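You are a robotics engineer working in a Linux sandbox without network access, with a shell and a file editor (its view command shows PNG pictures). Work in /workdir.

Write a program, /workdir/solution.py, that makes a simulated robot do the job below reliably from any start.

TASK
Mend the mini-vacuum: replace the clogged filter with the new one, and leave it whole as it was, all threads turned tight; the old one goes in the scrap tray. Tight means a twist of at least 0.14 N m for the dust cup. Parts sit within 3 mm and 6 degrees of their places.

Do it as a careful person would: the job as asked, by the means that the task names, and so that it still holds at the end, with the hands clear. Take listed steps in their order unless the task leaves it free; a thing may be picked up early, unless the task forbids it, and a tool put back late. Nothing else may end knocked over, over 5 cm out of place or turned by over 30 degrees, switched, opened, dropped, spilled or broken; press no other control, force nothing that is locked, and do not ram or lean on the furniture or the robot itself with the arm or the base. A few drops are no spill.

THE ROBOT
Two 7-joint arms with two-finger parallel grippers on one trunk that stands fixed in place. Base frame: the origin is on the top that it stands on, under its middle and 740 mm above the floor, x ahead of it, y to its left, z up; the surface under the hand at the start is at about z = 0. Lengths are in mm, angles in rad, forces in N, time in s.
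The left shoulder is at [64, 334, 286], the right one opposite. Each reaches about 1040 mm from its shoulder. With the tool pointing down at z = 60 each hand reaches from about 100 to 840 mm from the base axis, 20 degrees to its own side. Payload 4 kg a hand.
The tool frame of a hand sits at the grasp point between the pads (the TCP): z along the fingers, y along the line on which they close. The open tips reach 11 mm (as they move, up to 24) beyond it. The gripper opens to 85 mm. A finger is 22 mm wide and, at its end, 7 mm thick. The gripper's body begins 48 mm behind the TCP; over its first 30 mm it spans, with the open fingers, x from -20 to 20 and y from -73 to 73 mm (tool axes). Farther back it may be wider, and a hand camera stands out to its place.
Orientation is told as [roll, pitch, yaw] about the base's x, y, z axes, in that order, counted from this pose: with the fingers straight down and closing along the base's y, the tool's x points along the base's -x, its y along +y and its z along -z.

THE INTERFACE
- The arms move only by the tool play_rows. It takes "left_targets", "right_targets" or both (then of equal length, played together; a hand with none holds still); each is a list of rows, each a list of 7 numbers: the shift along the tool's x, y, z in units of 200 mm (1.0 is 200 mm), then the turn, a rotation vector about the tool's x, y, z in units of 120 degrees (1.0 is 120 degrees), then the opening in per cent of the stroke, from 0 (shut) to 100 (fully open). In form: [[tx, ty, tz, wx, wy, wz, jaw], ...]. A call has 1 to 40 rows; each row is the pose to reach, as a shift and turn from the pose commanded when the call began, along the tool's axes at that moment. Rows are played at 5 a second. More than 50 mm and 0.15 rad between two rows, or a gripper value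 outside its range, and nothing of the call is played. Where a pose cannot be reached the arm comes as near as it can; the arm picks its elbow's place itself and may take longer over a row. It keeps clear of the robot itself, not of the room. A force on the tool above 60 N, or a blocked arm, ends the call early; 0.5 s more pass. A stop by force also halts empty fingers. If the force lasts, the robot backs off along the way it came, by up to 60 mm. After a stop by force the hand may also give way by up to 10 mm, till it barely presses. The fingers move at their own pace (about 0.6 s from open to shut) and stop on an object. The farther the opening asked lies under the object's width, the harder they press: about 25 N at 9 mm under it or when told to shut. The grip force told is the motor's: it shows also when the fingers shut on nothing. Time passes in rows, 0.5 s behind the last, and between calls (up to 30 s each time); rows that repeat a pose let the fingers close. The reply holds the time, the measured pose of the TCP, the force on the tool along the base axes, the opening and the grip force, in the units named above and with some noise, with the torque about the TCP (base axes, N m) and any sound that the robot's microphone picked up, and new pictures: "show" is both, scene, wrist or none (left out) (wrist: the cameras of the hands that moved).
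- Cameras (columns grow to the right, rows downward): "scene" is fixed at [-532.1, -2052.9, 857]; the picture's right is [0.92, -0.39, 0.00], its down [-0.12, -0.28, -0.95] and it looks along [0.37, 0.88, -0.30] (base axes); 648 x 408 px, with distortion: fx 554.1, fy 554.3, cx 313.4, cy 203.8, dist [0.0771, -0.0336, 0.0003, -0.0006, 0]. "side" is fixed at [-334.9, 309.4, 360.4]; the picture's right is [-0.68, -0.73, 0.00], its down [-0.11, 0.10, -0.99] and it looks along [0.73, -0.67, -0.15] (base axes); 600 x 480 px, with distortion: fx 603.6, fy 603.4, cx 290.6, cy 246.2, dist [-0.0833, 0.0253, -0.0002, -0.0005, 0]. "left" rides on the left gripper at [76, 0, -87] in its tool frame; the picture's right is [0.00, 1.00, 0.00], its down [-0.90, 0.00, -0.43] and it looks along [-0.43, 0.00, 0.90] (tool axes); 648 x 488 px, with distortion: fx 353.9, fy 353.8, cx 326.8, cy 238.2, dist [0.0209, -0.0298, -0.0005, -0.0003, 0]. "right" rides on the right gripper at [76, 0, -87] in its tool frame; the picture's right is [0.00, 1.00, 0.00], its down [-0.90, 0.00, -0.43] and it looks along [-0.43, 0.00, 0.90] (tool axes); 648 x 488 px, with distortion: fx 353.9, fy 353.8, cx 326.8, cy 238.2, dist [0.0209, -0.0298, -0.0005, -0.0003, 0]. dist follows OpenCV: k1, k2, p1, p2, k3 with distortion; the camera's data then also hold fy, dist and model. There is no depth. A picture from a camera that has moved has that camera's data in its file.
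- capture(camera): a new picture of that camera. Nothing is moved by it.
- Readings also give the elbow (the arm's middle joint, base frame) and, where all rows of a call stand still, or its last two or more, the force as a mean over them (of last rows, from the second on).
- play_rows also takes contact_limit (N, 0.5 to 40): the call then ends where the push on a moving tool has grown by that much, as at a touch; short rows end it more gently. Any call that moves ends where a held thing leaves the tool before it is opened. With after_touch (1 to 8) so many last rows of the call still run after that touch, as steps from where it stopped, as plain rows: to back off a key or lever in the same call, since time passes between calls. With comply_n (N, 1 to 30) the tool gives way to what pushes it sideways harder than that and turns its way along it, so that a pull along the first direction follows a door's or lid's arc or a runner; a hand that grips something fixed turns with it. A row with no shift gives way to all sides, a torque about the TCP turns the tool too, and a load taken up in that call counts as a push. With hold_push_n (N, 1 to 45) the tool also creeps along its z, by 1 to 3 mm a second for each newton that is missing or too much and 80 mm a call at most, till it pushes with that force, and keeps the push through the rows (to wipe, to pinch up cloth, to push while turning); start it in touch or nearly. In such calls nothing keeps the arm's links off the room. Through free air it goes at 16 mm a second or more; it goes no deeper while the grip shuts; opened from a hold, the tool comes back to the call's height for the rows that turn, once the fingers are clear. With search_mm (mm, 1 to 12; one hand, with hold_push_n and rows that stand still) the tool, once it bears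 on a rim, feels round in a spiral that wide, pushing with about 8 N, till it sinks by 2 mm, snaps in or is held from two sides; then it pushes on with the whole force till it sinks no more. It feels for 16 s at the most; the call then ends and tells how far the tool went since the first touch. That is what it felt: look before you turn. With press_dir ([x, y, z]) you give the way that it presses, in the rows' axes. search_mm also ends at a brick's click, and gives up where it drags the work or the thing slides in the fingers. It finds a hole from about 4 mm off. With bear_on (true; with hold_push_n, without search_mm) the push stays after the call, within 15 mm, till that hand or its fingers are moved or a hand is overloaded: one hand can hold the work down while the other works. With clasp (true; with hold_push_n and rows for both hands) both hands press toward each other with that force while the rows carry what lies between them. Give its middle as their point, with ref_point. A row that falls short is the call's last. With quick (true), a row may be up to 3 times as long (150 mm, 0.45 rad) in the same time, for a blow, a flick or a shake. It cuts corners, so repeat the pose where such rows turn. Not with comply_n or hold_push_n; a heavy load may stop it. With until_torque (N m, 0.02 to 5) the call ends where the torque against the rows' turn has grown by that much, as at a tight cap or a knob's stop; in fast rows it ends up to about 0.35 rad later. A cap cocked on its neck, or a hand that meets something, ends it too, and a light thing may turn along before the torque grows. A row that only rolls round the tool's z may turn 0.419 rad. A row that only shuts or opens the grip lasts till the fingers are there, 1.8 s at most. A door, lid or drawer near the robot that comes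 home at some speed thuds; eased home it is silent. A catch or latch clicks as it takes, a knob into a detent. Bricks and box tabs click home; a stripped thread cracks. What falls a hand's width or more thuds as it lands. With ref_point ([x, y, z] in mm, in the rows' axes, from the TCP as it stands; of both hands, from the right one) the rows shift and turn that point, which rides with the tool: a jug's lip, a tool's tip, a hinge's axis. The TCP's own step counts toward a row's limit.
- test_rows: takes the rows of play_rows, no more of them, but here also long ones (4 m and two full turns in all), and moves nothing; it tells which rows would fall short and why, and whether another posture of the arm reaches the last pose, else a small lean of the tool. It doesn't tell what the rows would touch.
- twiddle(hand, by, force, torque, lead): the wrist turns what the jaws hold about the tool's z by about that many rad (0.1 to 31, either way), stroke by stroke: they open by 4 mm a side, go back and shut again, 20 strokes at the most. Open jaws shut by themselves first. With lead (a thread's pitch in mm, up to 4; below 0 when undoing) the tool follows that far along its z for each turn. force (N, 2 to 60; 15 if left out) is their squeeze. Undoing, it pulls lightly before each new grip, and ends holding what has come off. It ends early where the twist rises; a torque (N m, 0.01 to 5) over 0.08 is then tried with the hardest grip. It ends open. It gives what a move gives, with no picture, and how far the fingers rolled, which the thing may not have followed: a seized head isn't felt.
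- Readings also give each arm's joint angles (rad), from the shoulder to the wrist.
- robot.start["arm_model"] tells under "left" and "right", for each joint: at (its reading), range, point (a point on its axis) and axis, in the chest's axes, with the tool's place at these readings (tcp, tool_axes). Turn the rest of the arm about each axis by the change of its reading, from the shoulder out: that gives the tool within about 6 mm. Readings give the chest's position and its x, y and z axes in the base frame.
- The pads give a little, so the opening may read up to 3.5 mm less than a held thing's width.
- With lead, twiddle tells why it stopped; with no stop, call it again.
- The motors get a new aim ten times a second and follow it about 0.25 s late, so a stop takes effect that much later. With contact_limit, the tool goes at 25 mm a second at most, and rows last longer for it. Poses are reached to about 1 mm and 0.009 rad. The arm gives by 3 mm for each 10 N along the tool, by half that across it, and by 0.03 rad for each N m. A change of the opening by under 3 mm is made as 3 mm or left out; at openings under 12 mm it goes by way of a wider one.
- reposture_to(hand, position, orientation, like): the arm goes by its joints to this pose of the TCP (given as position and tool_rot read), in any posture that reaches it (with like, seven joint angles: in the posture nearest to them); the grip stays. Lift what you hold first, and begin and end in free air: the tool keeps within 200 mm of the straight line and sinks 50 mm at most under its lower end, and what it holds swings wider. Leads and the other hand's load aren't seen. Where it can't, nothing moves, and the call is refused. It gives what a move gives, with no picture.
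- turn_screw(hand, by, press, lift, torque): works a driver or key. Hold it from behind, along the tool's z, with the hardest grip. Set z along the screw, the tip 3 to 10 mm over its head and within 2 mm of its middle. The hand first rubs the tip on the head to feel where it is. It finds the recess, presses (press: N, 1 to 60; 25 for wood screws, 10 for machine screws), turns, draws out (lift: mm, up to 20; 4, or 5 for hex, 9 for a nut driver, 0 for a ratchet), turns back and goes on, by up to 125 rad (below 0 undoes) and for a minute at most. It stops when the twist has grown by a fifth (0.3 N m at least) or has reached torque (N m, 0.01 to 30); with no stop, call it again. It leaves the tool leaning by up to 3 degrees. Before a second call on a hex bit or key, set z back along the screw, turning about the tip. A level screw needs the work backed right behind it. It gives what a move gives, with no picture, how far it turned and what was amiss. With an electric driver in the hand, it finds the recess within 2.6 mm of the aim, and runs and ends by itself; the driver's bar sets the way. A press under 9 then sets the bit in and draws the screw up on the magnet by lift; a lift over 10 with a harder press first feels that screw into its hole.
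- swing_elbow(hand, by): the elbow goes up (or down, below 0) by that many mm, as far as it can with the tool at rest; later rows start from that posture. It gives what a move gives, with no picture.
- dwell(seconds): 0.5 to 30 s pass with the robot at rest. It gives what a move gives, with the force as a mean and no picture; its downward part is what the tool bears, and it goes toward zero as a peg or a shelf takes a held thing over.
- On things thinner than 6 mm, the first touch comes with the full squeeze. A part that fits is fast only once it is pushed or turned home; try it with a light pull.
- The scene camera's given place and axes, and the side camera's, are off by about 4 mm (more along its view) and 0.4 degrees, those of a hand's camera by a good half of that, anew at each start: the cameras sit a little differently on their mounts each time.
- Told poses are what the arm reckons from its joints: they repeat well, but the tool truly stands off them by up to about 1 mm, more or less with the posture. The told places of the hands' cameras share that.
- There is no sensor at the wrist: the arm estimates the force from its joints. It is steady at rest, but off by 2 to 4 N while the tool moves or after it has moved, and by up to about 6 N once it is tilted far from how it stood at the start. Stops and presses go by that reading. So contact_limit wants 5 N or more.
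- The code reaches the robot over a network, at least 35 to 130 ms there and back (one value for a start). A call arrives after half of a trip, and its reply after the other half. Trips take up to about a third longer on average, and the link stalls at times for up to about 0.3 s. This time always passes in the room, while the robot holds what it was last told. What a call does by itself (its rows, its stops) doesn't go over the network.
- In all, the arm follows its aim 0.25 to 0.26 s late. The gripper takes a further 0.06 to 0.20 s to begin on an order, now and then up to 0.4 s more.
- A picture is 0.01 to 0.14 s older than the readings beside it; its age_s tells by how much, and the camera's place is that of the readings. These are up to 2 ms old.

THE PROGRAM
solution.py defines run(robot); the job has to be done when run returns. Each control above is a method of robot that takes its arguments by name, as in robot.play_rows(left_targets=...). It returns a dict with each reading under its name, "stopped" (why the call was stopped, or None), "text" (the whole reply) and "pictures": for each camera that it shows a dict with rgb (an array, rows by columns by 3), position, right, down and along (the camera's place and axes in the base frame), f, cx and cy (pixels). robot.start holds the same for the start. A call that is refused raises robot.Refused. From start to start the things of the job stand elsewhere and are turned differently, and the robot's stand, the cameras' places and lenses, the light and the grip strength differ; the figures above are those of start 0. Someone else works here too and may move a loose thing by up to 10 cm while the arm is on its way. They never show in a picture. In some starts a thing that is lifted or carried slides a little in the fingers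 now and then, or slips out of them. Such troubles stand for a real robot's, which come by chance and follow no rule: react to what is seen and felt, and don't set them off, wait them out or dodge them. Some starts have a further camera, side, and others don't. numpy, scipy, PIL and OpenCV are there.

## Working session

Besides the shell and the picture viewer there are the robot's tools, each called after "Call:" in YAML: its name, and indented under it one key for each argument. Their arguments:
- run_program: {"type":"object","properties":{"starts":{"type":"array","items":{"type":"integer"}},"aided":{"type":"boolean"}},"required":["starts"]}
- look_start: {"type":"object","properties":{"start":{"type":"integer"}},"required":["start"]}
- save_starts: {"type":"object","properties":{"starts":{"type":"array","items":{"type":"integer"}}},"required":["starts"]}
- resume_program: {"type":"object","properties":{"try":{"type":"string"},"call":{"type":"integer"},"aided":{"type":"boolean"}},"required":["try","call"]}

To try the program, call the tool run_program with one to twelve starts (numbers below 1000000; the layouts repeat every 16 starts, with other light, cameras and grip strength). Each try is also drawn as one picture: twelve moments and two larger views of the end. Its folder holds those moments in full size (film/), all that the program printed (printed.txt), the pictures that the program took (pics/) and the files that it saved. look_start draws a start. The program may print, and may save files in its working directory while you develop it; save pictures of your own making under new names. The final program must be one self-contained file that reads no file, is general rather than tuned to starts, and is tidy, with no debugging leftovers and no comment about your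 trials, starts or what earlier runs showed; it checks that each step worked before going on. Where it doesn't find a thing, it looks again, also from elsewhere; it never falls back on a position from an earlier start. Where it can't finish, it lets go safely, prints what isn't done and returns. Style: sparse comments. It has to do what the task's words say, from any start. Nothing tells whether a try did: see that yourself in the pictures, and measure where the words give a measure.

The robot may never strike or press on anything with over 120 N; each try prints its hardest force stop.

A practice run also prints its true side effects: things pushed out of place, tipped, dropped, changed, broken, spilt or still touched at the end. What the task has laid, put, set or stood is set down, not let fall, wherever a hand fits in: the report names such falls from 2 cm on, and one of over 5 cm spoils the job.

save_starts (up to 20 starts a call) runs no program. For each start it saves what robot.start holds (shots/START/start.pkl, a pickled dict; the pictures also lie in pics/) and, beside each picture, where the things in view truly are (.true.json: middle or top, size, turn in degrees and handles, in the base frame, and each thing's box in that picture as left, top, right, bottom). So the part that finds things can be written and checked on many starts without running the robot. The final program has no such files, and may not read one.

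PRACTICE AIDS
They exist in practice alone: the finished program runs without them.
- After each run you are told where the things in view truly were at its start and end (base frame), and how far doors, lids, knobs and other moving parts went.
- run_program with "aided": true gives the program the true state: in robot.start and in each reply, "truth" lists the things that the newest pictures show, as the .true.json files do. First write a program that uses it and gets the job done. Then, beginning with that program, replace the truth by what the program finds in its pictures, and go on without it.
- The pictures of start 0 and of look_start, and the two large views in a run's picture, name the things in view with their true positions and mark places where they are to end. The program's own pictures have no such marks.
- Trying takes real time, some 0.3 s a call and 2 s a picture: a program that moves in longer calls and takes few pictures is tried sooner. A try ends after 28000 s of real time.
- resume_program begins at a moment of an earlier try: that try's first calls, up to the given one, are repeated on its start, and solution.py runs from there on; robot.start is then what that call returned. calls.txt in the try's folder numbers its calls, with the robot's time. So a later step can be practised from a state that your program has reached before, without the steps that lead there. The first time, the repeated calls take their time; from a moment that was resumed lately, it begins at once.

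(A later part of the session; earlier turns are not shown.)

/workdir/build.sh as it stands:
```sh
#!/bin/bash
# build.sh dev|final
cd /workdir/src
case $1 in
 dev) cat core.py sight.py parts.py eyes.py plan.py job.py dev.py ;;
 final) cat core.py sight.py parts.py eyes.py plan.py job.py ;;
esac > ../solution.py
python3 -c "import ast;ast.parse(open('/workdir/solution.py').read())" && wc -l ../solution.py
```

Call:
run_program:
  starts: [0,2,3,4,5,6,9,10,12,13,14,15]
  aided: true

```text
start 0: the program ran to its end; ended at 506 s after 255 calls; force stops 0; side effects: none; picture: runs/061_start0/film.png
truly, at the start (base frame, mm): vacuum motor unit middle [230.0, -200.0, 69.0], turned -90.0 degrees; new filter middle [144.0, -363.0, 30.0], turned -21.0 degrees; dust cup middle [230.0, -200.0, 168.0], turned -90.0 degrees; crevice nozzle middle [230.0, -200.0, 227.0], turned -90.0 degrees; scrap top [274.0, -344.0, 4.0], turned -104.0 degrees; light switch rocker middle [685.0, -650.0, 453.0], turned to 7.0 degrees (shut -7.0, open 7.0); mophead leaflet middle [339.0, -660.0, 133.0], turned -90.0 degrees; green spray head middle [385.0, 9.0, 56.0], turned -90.0 degrees; blue spray head middle [310.0, 9.0, 56.0], turned -90.0 degrees; scrap tray middle [274.0, -344.0, 15.0], turned -104.0 degrees; yellow spray head middle [235.0, 9.0, 56.0], turned -90.0 degrees; vacuum leaflet middle [563.0, -239.0, 133.0], turned -90.0 degrees; peg board middle [310.0, 5.0, 26.0], turned -90.0 degrees; swivel post middle [120.0, -450.0, 28.0], turned 0.0 degrees
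truly, at the end (base frame, mm): vacuum motor unit middle [231.0, -200.0, 69.0], turned -94.0 degrees; new filter middle [231.0, -199.0, 140.0], turned 34.0 degrees; dust cup middle [231.0, -200.0, 168.0], turned -94.0 degrees; crevice nozzle middle [231.0, -200.0, 227.0], turned -94.0 degrees; clogged filter middle [275.0, -343.0, 34.0], turned -138.0 degrees; scrap top [274.0, -344.0, 4.0], turned -104.0 degrees; sprayer leaflet middle [569.0, 250.0, 133.0], turned -90.0 degrees; scrap tray middle [274.0, -344.0, 15.0], turned -104.0 degrees; swivel post middle [120.0, -450.0, 28.0], turned 0.0 degrees; yellow spray head middle [235.0, 9.0, 56.0], turned -90.0 degrees; blue spray head middle [310.0, 9.0, 56.0], turned -90.0 degrees; green spray head middle [385.0, 9.0, 56.0], turned -90.0 degrees; cloth gripper middle [40.0, -450.0, 8.0], turned -90.0 degrees
truly, parts that move: light switch rocker turns from -7 (shut) to 7 (open) degrees: 7 at the start, 7 to 7 on the way, 7 at the end
calls 255 sim 505 real 1057 cpu 88  INJ over tray dust [8. 0.] | INJECTED drop at row 1 of 1 travel<_lift | the dust cup slipped out of the fingers. | Done:

start 2: the program ran to its end; ended at 354 s after 213 calls; force stops 0; side effects: none; picture: runs/061_start2/film.png
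truly, at the start (base frame, mm): vacuum motor unit middle [230.0, -200.0, 69.0], turned -90.0 degrees; new filter middle [188.0, -133.0, 30.0], turned 31.0 degrees; dust cup middle [230.0, -200.0, 168.0], turned -90.0 degrees; crevice nozzle middle [230.0, -200.0, 227.0], turned -90.0 degrees; scrap top [229.0, -348.0, 4.0], turned -94.0 degrees; mophead leaflet middle [339.0, -660.0, 133.0], turned -90.0 degrees; green spray head middle [385.0, 9.0, 56.0], turned -90.0 degrees; blue spray head middle [310.0, 9.0, 56.0], turned -90.0 degrees; light switch rocker middle [685.0, -650.0, 453.0], turned to 7.0 degrees (shut -7.0, open 7.0); yellow spray head middle [235.0, 9.0, 56.0], turned -90.0 degrees; vacuum leaflet middle [560.0, -231.0, 133.0], turned -90.0 degrees; peg board middle [310.0, 5.0, 26.0], turned -90.0 degrees; scrap tray middle [229.0, -348.0, 15.0], turned -94.0 degrees; swivel post middle [120.0, -450.0, 28.0], turned 0.0 degrees
truly, at the end (base frame, mm): vacuum motor unit middle [230.0, -200.0, 69.0], turned -90.0 degrees; new filter middle [231.0, -200.0, 140.0], turned -42.0 degrees; foam sleeve middle [231.0, -199.0, 140.0], turned -76.0 degrees; mesh shroud middle [403.0, -367.0, 21.0], turned 63.0 degrees; dust cup middle [353.0, -328.0, 50.0], turned -44.0 degrees; crevice nozzle middle [353.0, -328.0, 109.0], turned -44.0 degrees; clogged filter middle [228.0, -347.0, 34.0], turned -154.0 degrees; scrap top [229.0, -348.0, 4.0], turned -94.0 degrees; sprayer leaflet middle [569.0, 250.0, 133.0], turned -90.0 degrees; scrap tray middle [229.0, -348.0, 15.0], turned -94.0 degrees; swivel post middle [120.0, -450.0, 28.0], turned 0.0 degrees; green spray head middle [385.0, 9.0, 56.0], turned -90.0 degrees
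truly, parts that move: light switch rocker turns from -7 (shut) to 7 (open) degrees: 7 at the start, 7 to 7 on the way, 7 at the end
calls 213 sim 354 real 768 cpu 87  INJ over tray mesh [ 17. -11.] | INJECTED drop at row 1 of 1 travel<_lift | the mesh shroud slipped out of the fingers. | there is no clear way for the right hand. | there is no clear way for the right hand. | there is no clear way for the right hand. | Stopped, because there is no clear way for the right hand.

start 3: the program ran to its end; ended at 742 s after 360 calls; force stops 0; side effects: none; picture: runs/061_start3/film.png
truly, at the start (base frame, mm): vacuum motor unit middle [230.0, -200.0, 69.0], turned -90.0 degrees; new filter middle [155.0, -143.0, 30.0], turned 159.0 degrees; dust cup middle [230.0, -200.0, 168.0], turned -90.0 degrees; crevice nozzle middle [230.0, -200.0, 227.0], turned -90.0 degrees; scrap top [279.0, -344.0, 4.0], turned -59.0 degrees; light switch rocker middle [685.0, -650.0, 453.0], turned to 7.0 degrees (shut -7.0, open 7.0); green spray head middle [385.0, 9.0, 56.0], turned -90.0 degrees; blue spray head middle [310.0, 9.0, 56.0], turned -90.0 degrees; mophead leaflet middle [339.0, -660.0, 133.0], turned -90.0 degrees; yellow spray head middle [235.0, 9.0, 56.0], turned -90.0 degrees; peg board middle [310.0, 5.0, 26.0], turned -90.0 degrees; vacuum leaflet middle [556.0, -226.0, 133.0], turned -92.0 degrees
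truly, at the end (base frame, mm): vacuum motor unit middle [230.0, -200.0, 69.0], turned -90.0 degrees; new filter middle [359.0, -376.0, 13.0], turned -36.0 degrees; foam sleeve middle [337.0, -215.0, 22.0], turned 121.0 degrees; mesh shroud middle [352.0, -117.0, 30.0], turned -54.0 degrees; dust cup middle [199.0, -288.0, 50.0], turned -124.0 degrees; crevice nozzle middle [199.0, -288.0, 109.0], turned -124.0 degrees; scrap top [93.0, -139.0, 4.0], turned 113.0 degrees; vacuum leaflet middle [556.0, -226.0, 133.0], turned -92.0 degrees; sprayer leaflet middle [569.0, 250.0, 133.0], turned -90.0 degrees; mophead leaflet middle [339.0, -660.0, 133.0], turned -90.0 degrees; swivel post middle [120.0, -450.0, 28.0], turned 0.0 degrees; green spray head middle [385.0, 9.0, 56.0], turned -90.0 degrees; light switch rocker middle [685.0, -650.0, 453.0], turned to 7.0 degrees (shut -7.0, open 7.0)
truly, parts that move: light switch rocker turns from -7 (shut) to 7 (open) degrees: 7 at the start, 7 to 7 on the way, 7 at the end
calls 360 sim 742 real 1198 cpu 192  INJ over tray foam [24. -0.] | INJECTED drop at row 1 of 1 travel<_lift | something is in the way of the new filter. | there is no clear way for the right hand. | there is no clear way for the right hand. | there is no clear way for the right hand. | Stopped, because there is no clear way for the right hand.

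start 4: the program ran to its end; ended at 568 s after 300 calls; force stops 0; side effects: none; picture: runs/061_start4/film.png
truly, at the start (base frame, mm): vacuum motor unit middle [280.0, -200.0, 69.0], turned -90.0 degrees; new filter middle [184.0, -147.0, 30.0], turned 19.0 degrees; dust cup middle [280.0, -200.0, 168.0], turned -90.0 degrees; crevice nozzle middle [280.0, -200.0, 227.0], turned -90.0 degrees; scrap top [229.0, -332.0, 4.0], turned -114.0 degrees; mophead leaflet middle [389.0, -660.0, 133.0], turned -90.0 degrees; light switch rocker middle [735.0, -650.0, 453.0], turned to 7.0 degrees (shut -7.0, open 7.0); blue spray head middle [360.0, 9.0, 56.0], turned -90.0 degrees; green spray head middle [435.0, 9.0, 56.0], turned -90.0 degrees; yellow spray head middle [285.0, 9.0, 56.0], turned -90.0 degrees; peg board middle [360.0, 5.0, 26.0], turned -90.0 degrees; vacuum leaflet middle [585.0, -197.0, 133.0], turned -93.0 degrees
truly, at the end (base frame, mm): vacuum motor unit middle [279.0, -200.0, 69.0], turned -91.0 degrees; new filter middle [280.0, -200.0, 140.0], turned -48.0 degrees; dust cup middle [279.0, -200.0, 168.0], turned -88.0 degrees; crevice nozzle middle [279.0, -200.0, 227.0], turned -88.0 degrees; clogged filter middle [229.0, -330.0, 34.0], turned -133.0 degrees; scrap top [230.0, -332.0, 4.0], turned -114.0 degrees; yellow spray head middle [285.0, 9.0, 56.0], turned -90.0 degrees; sprayer leaflet middle [619.0, 250.0, 133.0], turned -90.0 degrees; dosing cup middle [205.0, -5.0, 28.0], turned -90.0 degrees; blue spray head middle [360.0, 9.0, 56.0], turned -90.0 degrees; scrap tray middle [230.0, -332.0, 15.0], turned -114.0 degrees; green spray head middle [435.0, 9.0, 56.0], turned -90.0 degrees; green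 screw collar middle [205.0, 70.0, 18.0], turned -90.0 degrees; peg board middle [360.0, 5.0, 26.0], turned -90.0 degrees
truly, parts that move: light switch rocker turns from -7 (shut) to 7 (open) degrees: 7 at the start, 7 to 7 on the way, 7 at the end
calls 300 sim 568 real 1063 cpu 82  INJ over tray foam [ 35. -19.] | INJECTED drop at row 1 of 1 travel<_lift | the foam sleeve slipped out of the fingers. | there is no clear way for the right hand. | Done:

start 5: the program ran to its end; ended at 431 s after 233 calls; force stops 0; side effects: sv shroud on the floor; picture: runs/061_start5/film.png
truly, at the start (base frame, mm): vacuum motor unit middle [280.0, -200.0, 69.0], turned -90.0 degrees; new filter middle [165.0, -236.0, 30.0], turned -57.0 degrees; dust cup middle [280.0, -200.0, 168.0], turned -90.0 degrees; crevice nozzle middle [280.0, -200.0, 227.0], turned -90.0 degrees; scrap top [377.0, -364.0, 4.0], turned -87.0 degrees; green spray head middle [435.0, 9.0, 56.0], turned -90.0 degrees; mophead leaflet middle [389.0, -660.0, 133.0], turned -90.0 degrees; blue spray head middle [360.0, 9.0, 56.0], turned -90.0 degrees; yellow spray head middle [285.0, 9.0, 56.0], turned -90.0 degrees; peg board middle [360.0, 5.0, 26.0], turned -90.0 degrees; vacuum leaflet middle [599.0, -290.0, 133.0], turned -90.0 degrees; scrap tray middle [377.0, -364.0, 15.0], turned -87.0 degrees; swivel post middle [170.0, -450.0, 28.0], turned 0.0 degrees
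truly, at the end (base frame, mm): vacuum motor unit middle [280.0, -200.0, 69.0], turned -90.0 degrees; new filter middle [280.0, -200.0, 140.0], turned -123.0 degrees; foam sleeve middle [279.0, -201.0, 140.0], turned -75.0 degrees; dust cup middle [414.0, -244.0, 50.0], turned -56.0 degrees; crevice nozzle middle [414.0, -244.0, 109.0], turned -56.0 degrees; clogged filter middle [377.0, -365.0, 34.0], turned -84.0 degrees; scrap top [378.0, -364.0, 4.0], turned -87.0 degrees; sprayer leaflet middle [619.0, 250.0, 133.0], turned -90.0 degrees; yellow spray head middle [285.0, 9.0, 56.0], turned -90.0 degrees; dosing cup middle [205.0, -5.0, 28.0], turned -90.0 degrees; swivel post middle [170.0, -450.0, 28.0], turned 0.0 degrees; green spray head middle [435.0, 9.0, 56.0], turned -90.0 degrees; cloth gripper middle [90.0, -450.0, 8.0], turned -90.0 degrees; blue spray head middle [360.0, 9.0, 56.0], turned -90.0 degrees
calls 233 sim 431 real 835 cpu 118  INJ over tray mesh [-27.  15.] | INJECTED drop at row 1 of 1 travel<_lift | the mesh shroud slipped out of the fingers. | Stopped, because the mesh shroud is not to be seen.

start 6: the program ran to its end; ended at 490 s after 257 calls; force stops 0; side effects: none; picture: runs/061_start6/film.png
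truly, at the start (base frame, mm): vacuum motor unit middle [330.0, -200.0, 69.0], turned -90.0 degrees; new filter middle [188.0, -392.0, 30.0], turned 53.0 degrees; dust cup middle [330.0, -200.0, 168.0], turned -90.0 degrees; crevice nozzle middle [330.0, -200.0, 227.0], turned -90.0 degrees; scrap top [331.0, -357.0, 4.0], turned -95.0 degrees; green spray head middle [485.0, 9.0, 56.0], turned -90.0 degrees; blue spray head middle [410.0, 9.0, 56.0], turned -90.0 degrees; yellow spray head middle [335.0, 9.0, 56.0], turned -90.0 degrees; peg board middle [410.0, 5.0, 26.0], turned -90.0 degrees; swivel post middle [220.0, -450.0, 28.0], turned 0.0 degrees; mophead leaflet middle [439.0, -660.0, 133.0], turned -90.0 degrees; scrap tray middle [331.0, -357.0, 15.0], turned -95.0 degrees; vacuum leaflet middle [650.0, -215.0, 133.0], turned -86.0 degrees; dosing cup middle [255.0, -5.0, 28.0], turned -90.0 degrees; cloth gripper middle [140.0, -450.0, 8.0], turned -90.0 degrees
truly, at the end (base frame, mm): vacuum motor unit middle [330.0, -200.0, 69.0], turned -92.0 degrees; new filter middle [330.0, -201.0, 140.0], turned 159.0 degrees; dust cup middle [330.0, -200.0, 168.0], turned -90.0 degrees; crevice nozzle middle [330.0, -200.0, 227.0], turned -90.0 degrees; clogged filter middle [333.0, -357.0, 34.0], turned -143.0 degrees; scrap top [331.0, -357.0, 4.0], turned -95.0 degrees; yellow spray head middle [335.0, 9.0, 56.0], turned -90.0 degrees; sprayer leaflet middle [669.0, 250.0, 133.0], turned -90.0 degrees; dosing cup middle [255.0, -5.0, 28.0], turned -90.0 degrees; blue spray head middle [410.0, 9.0, 56.0], turned -90.0 degrees; green spray head middle [485.0, 9.0, 56.0], turned -90.0 degrees; scrap tray middle [331.0, -357.0, 15.0], turned -95.0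 degrees; green screw collar middle [255.0, 70.0, 18.0], turned -90.0 degrees; peg board middle [410.0, 5.0, 26.0], turned -90.0 degrees
calls 257 sim 490 real 886 cpu 60  INJ over tray foam [ 26. -24.] | INJECTED drop at row 1 of 1 travel<_lift | the foam sleeve slipped out of the fingers. | Done:

start 9: the program ran to its end; ended at 683 s after 332 calls; force stops 0; side effects: none; picture: runs/061_start9/film.png
truly, at the start (base frame, mm): vacuum motor unit middle [230.0, -200.0, 69.0], turned -90.0 degrees; new filter middle [309.0, -181.0, 30.0], turned -3.0 degrees; dust cup middle [230.0, -200.0, 168.0], turned -90.0 degrees; crevice nozzle middle [230.0, -200.0, 227.0], turned -90.0 degrees; scrap top [278.0, -350.0, 4.0], turned -124.0 degrees; light switch rocker middle [685.0, -650.0, 453.0], turned to 7.0 degrees (shut -7.0, open 7.0); mophead leaflet middle [339.0, -660.0, 133.0], turned -90.0 degrees; green spray head middle [385.0, 9.0, 56.0], turned -90.0 degrees; blue spray head middle [310.0, 9.0, 56.0], turned -90.0 degrees; yellow spray head middle [235.0, 9.0, 56.0], turned -90.0 degrees; scrap tray middle [278.0, -350.0, 15.0], turned -124.0 degrees; vacuum leaflet middle [546.0, -221.0, 133.0], turned -91.0 degrees; peg board middle [310.0, 5.0, 26.0], turned -90.0 degrees
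truly, at the end (base frame, mm): vacuum motor unit middle [229.0, -200.0, 69.0], turned -91.0 degrees; new filter middle [230.0, -200.0, 140.0], turned -21.0 degrees; foam sleeve middle [174.0, -250.0, 17.0], turned -42.0 degrees; mesh shroud middle [100.0, -116.0, 30.0], turned -54.0 degrees; dust cup middle [379.0, -285.0, 50.0], turned -28.0 degrees; crevice nozzle middle [379.0, -285.0, 109.0], turned -28.0 degrees; clogged filter middle [366.0, -131.0, 30.0], turned 167.0 degrees; scrap top [278.0, -350.0, 4.0], turned -124.0 degrees; sprayer leaflet middle [569.0, 250.0, 133.0], turned -90.0 degrees; yellow spray head middle [235.0, 9.0, 56.0], turned -90.0 degrees; dosing cup middle [155.0, -5.0, 28.0], turned -90.0 degrees; scrap tray middle [278.0, -350.0, 15.0], turned -124.0 degrees; blue spray head middle [310.0, 9.0, 56.0], turned -90.0 degrees; green spray head middle [385.0, 9.0, 56.0], turned -90.0 degrees; cloth gripper middle [40.0, -450.0, 8.0], turned -90.0 degrees
truly, parts that move: light switch rocker turns from -7 (shut) to 7 (open) degrees: 7 at the start, 7 to 7 on the way, 7 at the end
calls 332 sim 683 real 1119 cpu 221  INJ over tray foam [-22.  31.] | INJECTED drop at row 1 of 1 travel<_lift | the hand cannot get at the foam sleeve. | the hand cannot get at the foam sleeve. | the hand cannot get at the foam sleeve. | the hand cannot get at the foam sleeve. | Stopped, because the hand cannot get at the foam sleeve.

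start 10: the program ran to its end; ended at 590 s after 318 calls; force stops 0; side effects: none; picture: runs/061_start10/film.png
truly, at the start (base frame, mm): vacuum motor unit middle [330.0, -300.0, 69.0], turned -90.0 degrees; new filter middle [331.0, -404.0, 30.0], turned 163.0 degrees; dust cup middle [330.0, -300.0, 168.0], turned -90.0 degrees; crevice nozzle middle [330.0, -300.0, 227.0], turned -90.0 degrees; scrap top [183.0, -433.0, 4.0], turned -106.0 degrees; green spray head middle [485.0, -91.0, 56.0], turned -90.0 degrees; blue spray head middle [410.0, -91.0, 56.0], turned -90.0 degrees; yellow spray head middle [335.0, -91.0, 56.0], turned -90.0 degrees; peg board middle [410.0, -95.0, 26.0], turned -90.0 degrees; vacuum leaflet middle [649.0, -313.0, 133.0], turned -96.0 degrees; dosing cup middle [255.0, -105.0, 28.0], turned -90.0 degrees; green screw collar middle [255.0, -30.0, 18.0], turned -90.0 degrees; sprayer leaflet middle [669.0, 150.0, 133.0], turned -90.0 degrees; mophead leaflet middle [439.0, -760.0, 133.0], turned -90.0 degrees; yellow screw collar middle [255.0, 40.0, 18.0], turned -90.0 degrees
truly, at the end (base frame, mm): vacuum motor unit middle [331.0, -300.0, 69.0], turned -90.0 degrees; new filter middle [331.0, -300.0, 140.0], turned 24.0 degrees; dust cup middle [331.0, -300.0, 168.0], turned -90.0 degrees; crevice nozzle middle [331.0, -300.0, 227.0], turned -90.0 degrees; clogged filter middle [185.0, -432.0, 34.0], turned -168.0 degrees; scrap top [183.0, -433.0, 4.0], turned -106.0 degrees; scrap tray middle [183.0, -433.0, 15.0], turned -106.0 degrees; swivel post middle [220.0, -550.0, 28.0], turned 0.0 degrees; cloth gripper middle [140.0, -550.0, 8.0], turned -90.0 degrees; cloth gripper middle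 [65.0, -550.0, 8.0], turned -90.0 degrees; sprayer leaflet middle [669.0, 150.0, 133.0], turned -90.0 degrees; black thumb nut middle [85.0, -625.0, 6.0], turned -90.0 degrees; cloth gripper middle [10.0, -610.0, 8.0], turned -90.0 degrees; yellow bottle middle [500.0, 360.0, 61.0], turned -90.0 degrees; green bottle middle [420.0, 360.0, 61.0], turned -90.0 degrees; mop frame middle [190.0, -745.0, 24.0], turned -90.0 degrees
calls 318 sim 590 real 1073 cpu 90  INJ over tray new [-13. -16.] | INJECTED drop at row 1 of 1 travel<_lift | the new filter slipped out of the fingers. | Done:

start 12: the program ran to its end; ended at 554 s after 295 calls; force stops 0; side effects: none; picture: runs/061_start12/film.png
truly, at the start (base frame, mm): vacuum motor unit middle [330.0, -200.0, 69.0], turned -90.0 degrees; new filter middle [189.0, -360.0, 30.0], turned -156.0 degrees; dust cup middle [330.0, -200.0, 168.0], turned -90.0 degrees; crevice nozzle middle [330.0, -200.0, 227.0], turned -90.0 degrees; scrap top [299.0, -335.0, 4.0], turned -98.0 degrees; green spray head middle [485.0, 9.0, 56.0], turned -90.0 degrees; blue spray head middle [410.0, 9.0, 56.0], turned -90.0 degrees; yellow spray head middle [335.0, 9.0, 56.0], turned -90.0 degrees; vacuum leaflet middle [654.0, -199.0, 133.0], turned -87.0 degrees; peg board middle [410.0, 5.0, 26.0], turned -90.0 degrees; mophead leaflet middle [439.0, -660.0, 133.0], turned -90.0 degrees; dosing cup middle [255.0, -5.0, 28.0], turned -90.0 degrees; scrap tray middle [299.0, -335.0, 15.0], turned -98.0 degrees; swivel post middle [220.0, -450.0, 28.0], turned 0.0 degrees; green screw collar middle [255.0, 70.0, 18.0], turned -90.0 degrees
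truly, at the end (base frame, mm): vacuum motor unit middle [330.0, -199.0, 69.0], turned -91.0 degrees; new filter middle [330.0, -199.0, 140.0], turned -122.0 degrees; dust cup middle [330.0, -199.0, 168.0], turned -93.0 degrees; crevice nozzle middle [330.0, -199.0, 227.0], turned -93.0 degrees; clogged filter middle [315.0, -336.0, 34.0], turned -127.0 degrees; scrap top [299.0, -335.0, 4.0], turned -98.0 degrees; yellow spray head middle [335.0, 9.0, 56.0], turned -90.0 degrees; sprayer leaflet middle [669.0, 250.0, 133.0], turned -90.0 degrees; dosing cup middle [255.0, -5.0, 28.0], turned -90.0 degrees; blue spray head middle [410.0, 9.0, 56.0], turned -90.0 degrees; scrap tray middle [299.0, -335.0, 15.0], turned -98.0 degrees; green spray head middle [485.0, 9.0, 56.0], turned -90.0 degrees; green screw collar middle [255.0, 70.0, 18.0], turned -90.0 degrees; peg board middle [410.0, 5.0, 26.0], turned -90.0 degrees
calls 295 sim 554 real 1059 cpu 82  INJ over tray foam [-4.  5.] | INJECTED drop at row 1 of 1 travel<_lift | the foam sleeve slipped out of the fingers. | Done:

start 13: the program ran to its end; ended at 725 s after 365 calls; force stops 0; side effects: none; picture: runs/061_start13/film.png
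truly, at the start (base frame, mm): vacuum motor unit middle [280.0, -250.0, 69.0], turned -90.0 degrees; new filter middle [340.0, -195.0, 30.0], turned -22.0 degrees; dust cup middle [280.0, -250.0, 168.0], turned -90.0 degrees; crevice nozzle middle [280.0, -250.0, 227.0], turned -90.0 degrees; scrap top [411.0, -343.0, 4.0], turned -88.0 degrees; green spray head middle [435.0, -41.0, 56.0], turned -90.0 degrees; blue spray head middle [360.0, -41.0, 56.0], turned -90.0 degrees; yellow spray head middle [285.0, -41.0, 56.0], turned -90.0 degrees; peg board middle [360.0, -45.0, 26.0], turned -90.0 degrees; vacuum leaflet middle [597.0, -267.0, 133.0], turned -89.0 degrees; mophead leaflet middle [389.0, -710.0, 133.0], turned -90.0 degrees; light switch rocker middle [735.0, -700.0, 453.0], turned to 7.0 degrees (shut -7.0, open 7.0); sprayer leaflet middle [619.0, 200.0, 133.0], turned -90.0 degrees; dosing cup middle [205.0, -55.0, 28.0], turned -90.0 degrees; scrap tray middle [411.0, -343.0, 15.0], turned -88.0 degrees
truly, at the end (base frame, mm): vacuum motor unit middle [280.0, -250.0, 69.0], turned -90.0 degrees; new filter middle [280.0, -251.0, 140.0], turned -11.0 degrees; dust cup middle [280.0, -250.0, 168.0], turned -83.0 degrees; crevice nozzle middle [280.0, -250.0, 227.0], turned -83.0 degrees; clogged filter middle [411.0, -343.0, 34.0], turned -132.0 degrees; scrap top [411.0, -343.0, 4.0], turned -88.0 degrees; yellow spray head middle [285.0, -41.0, 56.0], turned -90.0 degrees; sprayer leaflet middle [619.0, 200.0, 133.0], turned -90.0 degrees; blue spray head middle [360.0, -41.0, 56.0], turned -90.0 degrees; dosing cup middle [205.0, -55.0, 28.0], turned -90.0 degrees; green spray head middle [435.0, -41.0, 56.0], turned -90.0 degrees;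 green screw collar middle [205.0, 20.0, 18.0], turned -90.0 degrees; peg board middle [360.0, -45.0, 26.0], turned -90.0 degrees; scrap tray middle [411.0, -343.0, 15.0], turned -88.0 degrees
truly, parts that move: light switch rocker turns from -7 (shut) to 7 (open) degrees: 7 at the start, 7 to 7 on the way, 7 at the end
calls 364 sim 725 real 1292 cpu 140  INJ over tray mesh [20. 22.] | INJECTED drop at row 1 of 1 travel<_lift | the mesh shroud slipped out of the fingers. | something is in the way of the mesh shroud. | Done:

start 14: the program ran to its end; ended at 576 s after 289 calls; force stops 0; side effects: none; picture: runs/061_start14/film.png
truly, at the start (base frame, mm): vacuum motor unit middle [230.0, -200.0, 69.0], turned -90.0 degrees; new filter middle [102.0, -176.0, 30.0], turned -139.0 degrees; dust cup middle [230.0, -200.0, 168.0], turned -90.0 degrees; crevice nozzle middle [230.0, -200.0, 227.0], turned -90.0 degrees; scrap top [254.0, -326.0, 4.0], turned 166.0 degrees; green spray head middle [385.0, 9.0, 56.0], turned -90.0 degrees; blue spray head middle [310.0, 9.0, 56.0], turned -90.0 degrees; yellow spray head middle [235.0, 9.0, 56.0], turned -90.0 degrees; mophead leaflet middle [339.0, -660.0, 133.0], turned -90.0 degrees; light switch rocker middle [685.0, -650.0, 453.0], turned to 7.0 degrees (shut -7.0, open 7.0); vacuum leaflet middle [558.0, -307.0, 133.0], turned -93.0 degrees; scrap tray middle [254.0, -326.0, 15.0], turned 166.0 degrees; peg board middle [310.0, 5.0, 26.0], turned -90.0 degrees
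truly, at the end (base frame, mm): vacuum motor unit middle [230.0, -199.0, 69.0], turned -91.0 degrees; new filter middle [230.0, -199.0, 140.0], turned 179.0 degrees; dust cup middle [230.0, -199.0, 168.0], turned -91.0 degrees; crevice nozzle middle [230.0, -199.0, 227.0], turned -91.0 degrees; clogged filter middle [214.0, -331.0, 17.0], turned 154.0 degrees; scrap top [254.0, -326.0, 4.0], turned 166.0 degrees; sprayer leaflet middle [569.0, 250.0, 133.0], turned -90.0 degrees; yellow spray head middle [235.0, 9.0, 56.0], turned -90.0 degrees; dosing cup middle [155.0, -5.0, 28.0], turned -90.0 degrees; blue spray head middle [310.0, 9.0, 56.0], turned -90.0 degrees; scrap tray middle [254.0, -326.0, 15.0], turned 166.0 degrees; green spray head middle [385.0, 9.0, 56.0], turned -90.0 degrees; green screw collar middle [155.0, 70.0, 18.0], turned -90.0 degrees; peg board middle [310.0, 5.0, 26.0], turned -90.0 degrees
truly, parts that move: light switch rocker turns from -7 (shut) to 7 (open) degrees: 7 at the start, 7 to 7 on the way, 7 at the end
calls 289 sim 576 real 1136 cpu 114  the mesh shroud slipped out of the fingers. | INJ over tray mesh [23. 32.] | INJECTED drop at row 1 of 1 travel<_lift | the mesh shroud slipped out of the fingers. | Done:

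start 15: the program ran to its end; ended at 593 s after 301 calls; force stops 0; side effects: none; picture: runs/061_start15/film.png
truly, at the start (base frame, mm): vacuum motor unit middle [280.0, -200.0, 69.0], turned -90.0 degrees; new filter middle [159.0, -286.0, 30.0], turned 150.0 degrees; dust cup middle [280.0, -200.0, 168.0], turned -90.0 degrees; crevice nozzle middle [280.0, -200.0, 227.0], turned -90.0 degrees; scrap top [376.0, -353.0, 4.0], turned -67.0 degrees; mophead leaflet middle [389.0, -660.0, 133.0], turned -90.0 degrees; scrap tray middle [376.0, -353.0, 15.0], turned -67.0 degrees; swivel post middle [170.0, -450.0, 28.0], turned 0.0 degrees; blue spray head middle [360.0, 9.0, 56.0], turned -90.0 degrees; green spray head middle [435.0, 9.0, 56.0], turned -90.0 degrees; yellow spray head middle [285.0, 9.0, 56.0], turned -90.0 degrees; light switch rocker middle [735.0, -650.0, 453.0], turned to 7.0 degrees (shut -7.0, open 7.0); mop frame middle [140.0, -645.0, 24.0], turned -90.0 degrees; cloth gripper middle [90.0, -450.0, 8.0], turned -90.0 degrees; peg board middle [360.0, 5.0, 26.0], turned -90.0 degrees
truly, at the end (base frame, mm): vacuum motor unit middle [279.0, -200.0, 69.0], turned -92.0 degrees; new filter middle [279.0, -200.0, 140.0], turned -169.0 degrees; dust cup middle [279.0, -200.0, 168.0], turned -157.0 degrees; crevice nozzle middle [279.0, -200.0, 227.0], turned -157.0 degrees; clogged filter middle [420.0, -384.0, 34.0], turned -171.0 degrees; scrap top [375.0, -357.0, 4.0], turned -70.0 degrees; yellow spray head middle [285.0, 9.0, 56.0], turned -90.0 degrees; sprayer leaflet middle [619.0, 250.0, 133.0], turned -90.0 degrees; dosing cup middle [205.0, -5.0, 28.0], turned -90.0 degrees; blue spray head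 middle [360.0, 9.0, 56.0], turned -90.0 degrees; green spray head middle [435.0, 9.0, 56.0], turned -90.0 degrees; green screw collar middle [205.0, 70.0, 18.0], turned -90.0 degrees; peg board middle [360.0, 5.0, 26.0], turned -90.0 degrees; scrap tray middle [375.0, -357.0, 15.0], turned -70.0 degrees
truly, parts that move: light switch rocker turns from -7 (shut) to 7 (open) degrees: 7 at the start, 7 to 7 on the way, 7 at the end
calls 301 sim 593 real 1161 cpu 120  the mesh shroud is not where it was. | INJ over tray dust [-11.  17.] | INJECTED drop at row 1 of 1 travel<_lift | the dust cup slipped out of the fingers. | Done:
```

```bash
cd /workdir; ./build.sh dev; n=$(grep -n "INJ over" runs/061_start3/log.txt | cut -d: -f1); sed -n "$n,\$p" runs/061_start3/log.txt | grep -v "travel<overview\|search \|PIC#[0-9]* overview<rounds *$" | sed 's/ F\[[^]]*\]//; s/ q7 .*\(stopped\|heard\)/ \1/; s/ q7 [-0-9.]*//' | cut -c1-175 | head -90
```

```text
1871 ../solution.py
INJ over tray foam [24. -0.]
INJECTED drop at row 1 of 1 travel<_lift
146 t273 R  travel<_lift p[305.2 -343.3 151.9] r[-0.00 0.00 -1.26] o0.0 ff25.4
Trying again: the foam sleeve slipped out of the fingers.
147 t274 R  grip<recover p[305.3 -343.3 151.9] r[-0.00 0.00 -1.26] o53.6 ff0.1
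148 t276 R  rise<recover p[305.4 -342.8 201.7] r[-0.00 0.00 -1.26] o53.6 ff0.0
151 PIC#35 overview<rounds foam sleeve [277, -386, 21] y-54 t90
   locate dust cup 0.88 table at[365.7 -272.4 0.0] err[-0.3 -0.4 0.0] t0
   locate mesh shroud 0.81 table at[352.0 -117.9 0.0] err[0.0 -0.9 0.0] t0
   locate clogged filter 0.85 tray at[279.3 -343.1 4.0] err[0.3 -0.1 0.0] t0
   find foam sleeve True tray at[259.5 -398.4 22.4] ax[0.81 0.59 0.03] err[0.2 0.5 2.2] t90
Trying again: the hand cannot get at the foam sleeve.
   locate dust cup 0.88 table at[365.8 -272.3 0.0] err[-0.2 -0.3 0.0] t0
   locate mesh shroud 0.82 table at[352.2 -117.6 0.0] err[0.2 -0.6 0.0] t0
   locate clogged filter 0.87 tray at[279.4 -343.1 4.0] err[0.4 -0.1 0.0] t0
   find foam sleeve True tray at[295.1 -372.6 23.5] ax[-0.81 -0.58 -0.03] err[0.3 0.5 1.9] t90
174 t354 R  travel<go_above p[270.7 -389.2 124.4] r[-0.01 -0.18 -2.51] o53.2 ff0.1
175 PIC#43 approach<grasp 
   locate foam sleeve 0.87 tray at[295.4 -372.4 23.5] ax[-0.81 -0.59 -0.03] err[0.7 0.6 1.9] t90
176 t357 R  approach<grasp p[271.9 -389.4 81.8] r[-0.00 -0.17 -2.51] o53.2 ff0.0
177 PIC#44 approach<grasp 
   locate foam sleeve 0.90 tray at[294.8 -373.1 23.5] ax[-0.81 -0.59 -0.03] err[0.0 -0.0 1.9] t90
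178 t360 R  approach<grasp p[271.2 -389.8 39.7] r[-0.00 -0.18 -2.51] o53.2 ff0.1
179 t366 R  grip<grasp p[271.4 -389.8 40.2] r[-0.00 -0.17 -2.52] o22.8 ff32.7
180 t367 R  comes_free<lift p[272.0 -389.9 54.5] r[-0.00 -0.17 -2.51] o22.8 ff32.5
181 t369 R  rise<lift p[271.2 -389.9 125.1] r[-0.00 -0.17 -2.51] o22.8 ff32.3
182 PIC#45 watch_held<lift foam sleeve [279, -382, 106] y-53 t90; clogged filter [266, -328, 118] y-116 t1; scrap tray [265, -334, 99] y-54 t1
   held foam sleeve 0.38 0.80 in[30.8 -1.7 23.4] slant102.5 hand at[291.4 -373.1 96.7] ax[-0.81 -0.59 -0.04] err[-5.4 -4.0 -10.3] t90
184 t375 R  travel<go_above p[376.7 -171.9 132.7] r[0.00 -0.22 2.20] o22.8 ff32.4
185 PIC#46 watch_held<put foam sleeve [384, -178, 113] y-134 t87; clogged filter [438, -166, 124] y154 t3; scrap tray [432, -165, 106] y-144 t3
   held foam sleeve 0.78 0.78 in[30.7 -1.7 23.5] slant102.4 hand at[392.7 -191.0 103.1] ax[-0.59 0.81 0.00] err[-4.3 4.7 -9.9] t87
Trying again: something is in the way of the foam sleeve.
187 t384 R  travel<go_above p[299.5 -129.8 133.6] r[-0.01 -0.21 0.01] o23.2 ff32.7
188 PIC#47 watch_held<put new filter [255, -372, 13] y-116 t90; foam sleeve [292, -131, 127] y29 t122; dust cup [368, -273, 50] y-46 t0; clogged filter [305, -201, 117] y-47 t
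   held foam sleeve 0.07 0.17 0.06 0.16 0.14 in[29.4 -1.0 12.2] slant101.8 hand at[273.3 -131.2 115.6] ax[1.00 0.01 0.00] err[3.2 -0.0 -11.3] t122
Trying again: something is in the way of the foam sleeve.
190 t390 R  travel<go_above p[97.5 -107.7 118.0] r[0.00 -0.19 -1.89] o22.4 ff33.0
191 PIC#48 watch_held<put foam sleeve [98, -100, 111] y-83 t123; clogged filter [28, -89, 98] y-117 t90; scrap tray [59, -68, 115] y-18 t33
   held foam sleeve 0.15 0.16 0.08 0.55 0.15 in[19.3 -2.2 -3.5] slant132.9 hand at[101.5 -88.4 117.8] ax[-0.26 -0.81 -0.53] err[-2.3 -6.1 -4.8] t123
Trying again: something is in the way of the foam sleeve.
192 t392 R  rise<recover p[96.7 -107.7 120.4] r[0.00 -0.20 -1.89] o22.4 ff32.5
194 t401 R  travel<go_above p[48.9 -181.5 113.0] r[-0.01 -0.74 -0.34] o26.4 ff33.5 the right upper arm leant on something, up to 32 N
195 PIC#49 watch_held<put foam sleeve [45, -183, 103] y66 t92; clogged filter [22, -233, 111] y-41 t76; scrap tray [10, -218, 108] y68 t14
   held foam sleeve 0.39 0.40 0.06 0.20 0.40 in[19.0 -2.2 -2.8] slant132.9 hand at[33.2 -178.3 102.2] ax[0.94 -0.33 -0.01] err[8.9 -2.7 -0.9] t92
196 t405 R  lower<put p[46.4 -179.3 71.6] r[-0.01 -0.75 -0.34] o25.2 ff32.6 stopped in row 11 (right hand): TOUCH
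197 PIC#50 watch_held<lower foam sleeve [43, -180, 62] y61 t97; scrap tray [10, -217, 73] y71 t22
   held foam sleeve 0.14 0.24 0.06 0.14 0.11 in[21.0 -2.1 -9.6] slant131.1 hand at[25.1 -173.9 64.4] ax[0.94 -0.34 0.03] err[2.7 -1.4 3.0] t97
   lower False off -5.3 4.5 43.2
Trying again: something is in the way of the foam sleeve.
198 t408 R  rise<recover p[47.6 -177.9 112.3] r[0.02 -0.74 -0.34] o23.2 ff32.4
200 t418 R  travel<go_above p[191.1 -320.0 295.4] r[0.01 -0.30 -2.83] o20.4 ff33.5 heard: thud
201 t420 R  travel<go_above p[155.6 -347.5 111.1] r[0.02 -0.72 -2.84] o20.8 ff32.6
202 PIC#51 watch_held<put foam sleeve [161, -346, 94] y-73 t93; clogged filter [116, -264, 13] y-156 t90; scrap tray [93, -139, 15] y113 t0
   held foam sleeve 0.17 0.66 0.44 0.96 in[29.1 -0.2 -3.1] slant147.9 hand at[178.5 -340.2 94.4] ax[-0.91 -0.30 -0.29] err[-2.5 -0.7 -6.0] t93
203 t424 R  lower<put p[158.9 -340.1 51.9] r[0.01 -1.01 -2.83] o20.8 ff33.0
204 t427 R  lower<put p[158.0 -340.9 34.1] r[0.00 -1.01 -2.83] o20.4 ff32.7 stopped in row 10 (right hand): TOUCH
   lower True off -0.7 -0.1 -6.4
205 t428 R  grip<let_go p[158.0 -340.9 34.1] r[0.00 -1.01 -2.83] o53.2 ff0.0
206 t430 R  rise<let_go p[158.9 -340.6 109.2] r[0.00 -1.01 -2.83] o53.2 ff0.0
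207 PIC#52 put<set_aside foam sleeve [158, -342, 17] y-73 t90
   locate foam sleeve 1.11 table at[178.8 -335.6 17.5] ax[-0.96 -0.29 -0.00] err[-0.3 -0.0 0.5] t90
209 t443 R  travel<go_above p[366.3 -272.5 169.3] r[-0.00 -0.00 -2.62] o74.0 ff0.1
210 PIC#53 approach<grasp 
   locate dust cup 0.78 table at[367.6 -272.8 0.0] err[-0.4 0.2 0.0] t0
211 t446 R  approach<grasp p[367.5 -272.7 126.9] r[-0.00 -0.00 -2.62] o74.0 ff0.0
212 PIC#54 approach<grasp 
   locate dust cup 0.67 table at[368.0 -272.7 0.0] err[-0.0 0.3 0.0] t0
213 t449 R  approach<grasp p[368.4 -272.5 84.6] r[-0.00 -0.00 -2.62] o74.0 ff0.1
214 t450 R  grip<grasp p[368.5 -272.4 84.9] r[-0.00 -0.00 -2.62] o55.5 ff32.7
215 t451 R  comes_free<lift p[368.4 -272.5 99.9] r[-0.00 -0.00 -2.62] o55.5 ff33.0
216 t453 R  rise<lift p[368.3 -272.6 170.1] r[-0.00 -0.00 -2.62] o55.5 ff32.8
217 PIC#55 watch_held<lift dust cup [368, -273, 135] y-46 t0
   held dust cup 0.62 0.66 0.49 0.56 0.66 in[-1.2 0.1 86.1] slant-0.4 hand at[367.1 -273.1 84.0] ax[0.01 0.00 1.00] err[-0.5 0.0 -1.0] t0
219 t460 R  travel<go_above p[168.7 -118.0 171.1] r[0.00 0.01 -0.63] o55.5 ff32.5
220 PIC#56 watch_held<put dust cup [169, -118, 136] y68 t1
   held dust cup 0.61 0.62 0.60 0.59 0.51 in[-1.2 0.1 86.7] slant-0.2 hand at[168.8 -117.7 84.4] ax[0.01 -0.01 1.00] err[0.1 -0.1 -1.7] t1
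221 t465 R  lower<put p[168.2 -117.4 114.6] r[-0.00 0.01 -0.63] o55.5 ff33.3 stopped in row 14 (right hand): TOUCH
222 PIC#57 watch_held<lower dust cup [169, -118, 80] y68 t1
   held dust cup 0.60 0.64 0.43 0.61 0.64 in[-1.2 0.1 86.8] slant-0.2 hand at[168.6 -117.8 27.8] ax[0.00 -0.00 1.00] err[-0.2 0.1 -2.3] t1
   lower False off 0.0 -0.1 27.9
Trying again: something is in the way of the dust cup.
223 t467 R  rise<recover p[168.1 -117.9 171.4] r[0.00 0.01 -0.63] o55.5 ff33.3
225 t475 R  travel<go_above p[380.1 -313.7 172.3] r[0.00 0.01 -3.14] o55.5 ff32.7
226 PIC#58 watch_held<put dust cup [379, -313, 138] y-76 t1
   held dust cup 0.62 0.62 0.35 0.57 0.61 in[-1.2 0.0 86.5] slant-0.3 hand at[379.8 -314.0 85.8] ax[-0.00 0.00 1.00] err[0.6 -0.9 -2.2] t1
227 t480 R  lower<put p[380.1 -313.1 98.9] r[-0.00 0.01 -3.14] o55.5 ff32.9
228 t482 R  lower<put p[380.1 -313.4 84.9] r[-0.00 0.00 -3.14] o55.5 ff32.3 stopped in row 10 (right hand): TOUCH
   lower True off 0.5 0.3 -1.6
229 t483 R  grip<let_go p[380.2 -313.4 84.9] r[-0.00 0.00 -3.14] o74.4 ff0.1
230 t486 R  rise<let_go p[379.3 -313.4 172.1] r[-0.00 0.00 -3.14] o74.8 ff0.1
```

```bash
cd /workdir; show(){ n=$(grep -n "INJ over" runs/061_start$1/log.txt | cut -d: -f1); sed -n "$n,\$p" runs/061_start$1/log.txt | grep "find \|Trying\|test \|grip<grasp\|grip<let_go\|held \|Stopped\|REFUSED" | sed 's/ F\[[^]]*\]//; s/ q7 .*\(stopped\|heard\)/ \1/; s/ q7 [-0-9.]*//' | cut -c1-200 | head -$2; }; echo == 2; show 2 22; echo == 9; show 9 26; echo == 4; show 4 14
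```

```text
== 2
Trying again: the mesh shroud slipped out of the fingers.
   find mesh shroud True table at[428.4 -381.8 21.5] ax[-0.88 0.48 0.00] err[-1.0 -0.5 0.5] t90
Trying again: there is no clear way for the right hand.
Trying again: there is no clear way for the right hand.
Trying again: there is no clear way for the right hand.
Stopped, because there is no clear way for the right hand.
== 9
Trying again: the foam sleeve slipped out of the fingers.
   find foam sleeve True perched at[255.2 -320.7 24.2] ax[0.27 -0.05 0.96] err[-0.8 0.3 -4.6] t18
184 t350 R  grip<grasp p[278.0 -350.1 54.0] r[-0.00 0.18 -1.25] o26.0 ff41.2
   held clogged filter 0.79 0.81 in[-6.8 -0.3 49.7] slant-8.0 hand at[276.9 -348.5 89.3] ax[0.02 -0.04 1.00] err[-0.6 -0.5 -0.8] t2
   held clogged filter 0.84 0.84 in[-7.1 -0.2 50.0] slant-8.0 hand at[365.3 -132.1 84.3] err[-0.6 -0.2 -0.6] t0
193 t365 R  grip<let_go p[365.3 -131.5 49.6] r[0.00 0.14 -2.20] o44.4 ff0.0
Trying again: the foam sleeve is not where it was.
   find foam sleeve True tray at[301.9 -346.2 23.2] ax[-0.85 0.53 -0.07] err[-0.7 0.4 0.7] t90
218 t429 R  grip<grasp p[290.4 -335.7 39.0] r[0.00 -0.53 2.90] o20.0 ff40.6
   held foam sleeve 0.69 0.78 in[-13.2 -0.1 27.7] slant-59.0 hand at[265.6 -329.0 107.6] ax[0.97 -0.24 0.01] err[-0.0 -0.3 -0.1] t90
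Trying again: there is no clear way for the right hand.
   held foam sleeve 0.80 0.80 in[-13.5 -0.3 28.2] slant-59.3 hand at[291.8 -90.2 101.8] ax[0.81 -0.59 -0.01] err[-0.4 0.8 -0.4] t91
227 t445 R  grip<let_go p[313.0 -106.4 35.0] r[-0.00 -0.53 2.51] o53.2 ff0.1
236 t467 R  grip<grasp p[314.7 -119.3 27.0] r[0.00 0.35 -0.62] o19.2 ff40.5
   held foam sleeve 0.84 0.98 in[30.5 0.1 20.7] slant66.7 hand at[285.4 -98.8 102.9] ax[0.81 -0.58 0.05] err[-0.7 0.5 2.1] t90
   held foam sleeve 0.90 0.91 in[30.0 -0.1 21.1] slant66.8 hand at[52.3 -200.1 90.3] ax[0.28 -0.09 0.96] err[-1.4 -0.1 -0.6] t20
246 t488 R  grip<let_go p[54.1 -200.8 41.5] r[-0.00 -0.87 -0.31] o53.2 ff0.0
258 t520 R  grip<grasp p[48.3 -198.6 38.4] r[-0.00 -0.70 -0.41] o20.0 ff36.6
   held foam sleeve 0.82 0.94 in[26.6 -0.2 26.7] slant43.8 hand at[44.8 -197.5 85.4] ax[0.06 -0.02 1.00] err[-0.8 0.9 0.4] t0
   held foam sleeve 1.10 1.10 in[26.8 -0.2 26.4] slant43.7 hand at[241.6 -191.5 202.6] err[0.7 0.5 0.6] t4
Trying again: the foam sleeve slipped out of the fingers.
   find foam sleeve True table at[187.2 -233.5 17.5] ax[-0.68 -0.74 0.00] err[-1.7 0.3 0.5] t90
Trying again: the hand cannot get at the foam sleeve.
   find foam sleeve True table at[187.7 -233.4 17.5] ax[-0.67 -0.74 0.00] err[-1.1 0.3 0.5] t90
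Trying again: the hand cannot get at the foam sleeve.
   find foam sleeve True table at[187.5 -233.0 17.5] ax[-0.66 -0.75 0.00] err[-1.1 0.5 0.5] t90
== 4
Trying again: the foam sleeve slipped out of the fingers.
   find foam sleeve True perched at[263.3 -353.8 22.5] ax[-0.21 0.17 0.96] err[-0.4 -2.1 -5.3] t15
187 t361 R  grip<grasp p[252.0 -346.5 59.3] r[0.00 -0.35 2.47] o20.8 ff25.7
   held foam sleeve 0.55 0.94 in[26.2 -0.2 21.1] slant40.7 hand at[265.3 -356.2 115.7] ax[-0.27 0.22 0.94] err[2.3 -1.4 1.3] t15
Trying again: there is no clear way for the right hand.
   held foam sleeve 0.83 0.84 in[25.9 -0.2 21.4] slant40.7 hand at[106.9 -175.4 84.0] err[1.0 1.7 0.0] t6
196 t377 R  grip<let_go p[104.5 -177.3 35.1] r[0.00 -0.71 -2.52] o52.8 ff0.0
208 t397 R  grip<grasp p[105.7 -173.4 38.3] r[-0.00 -0.53 -1.68] o20.4 ff27.8
   held foam sleeve 0.84 0.90 in[17.3 -0.1 35.0] slant30.5 hand at[105.0 -176.4 84.5] err[0.1 -0.5 -0.5] t0
   held foam sleeve 0.86 0.88 in[17.1 -0.1 35.4] slant31.0 hand at[280.1 -199.9 202.0] err[-0.9 0.0 -1.0] t0
   held foam sleeve 0.30 0.88 in[20.3 -0.1 40.6] slant31.2 hand at[278.9 -199.4 160.1] err[-0.1 -0.4 -0.8] t1
223 t419 R  grip<let_go p[283.5 -197.6 162.5] r[-0.00 -0.55 -2.66] o53.6 ff0.0
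232 t431 R  grip<grasp p[416.2 -145.7 41.7] r[0.00 0.00 -2.62] o42.8 ff27.5
   held mesh shroud 0.56 0.56 0.34 0.55 0.54 in[0.1 -0.1 41.8] slant0.2 hand at[415.9 -145.8 85.1] err[1.0 0.2 0.1] t0
```

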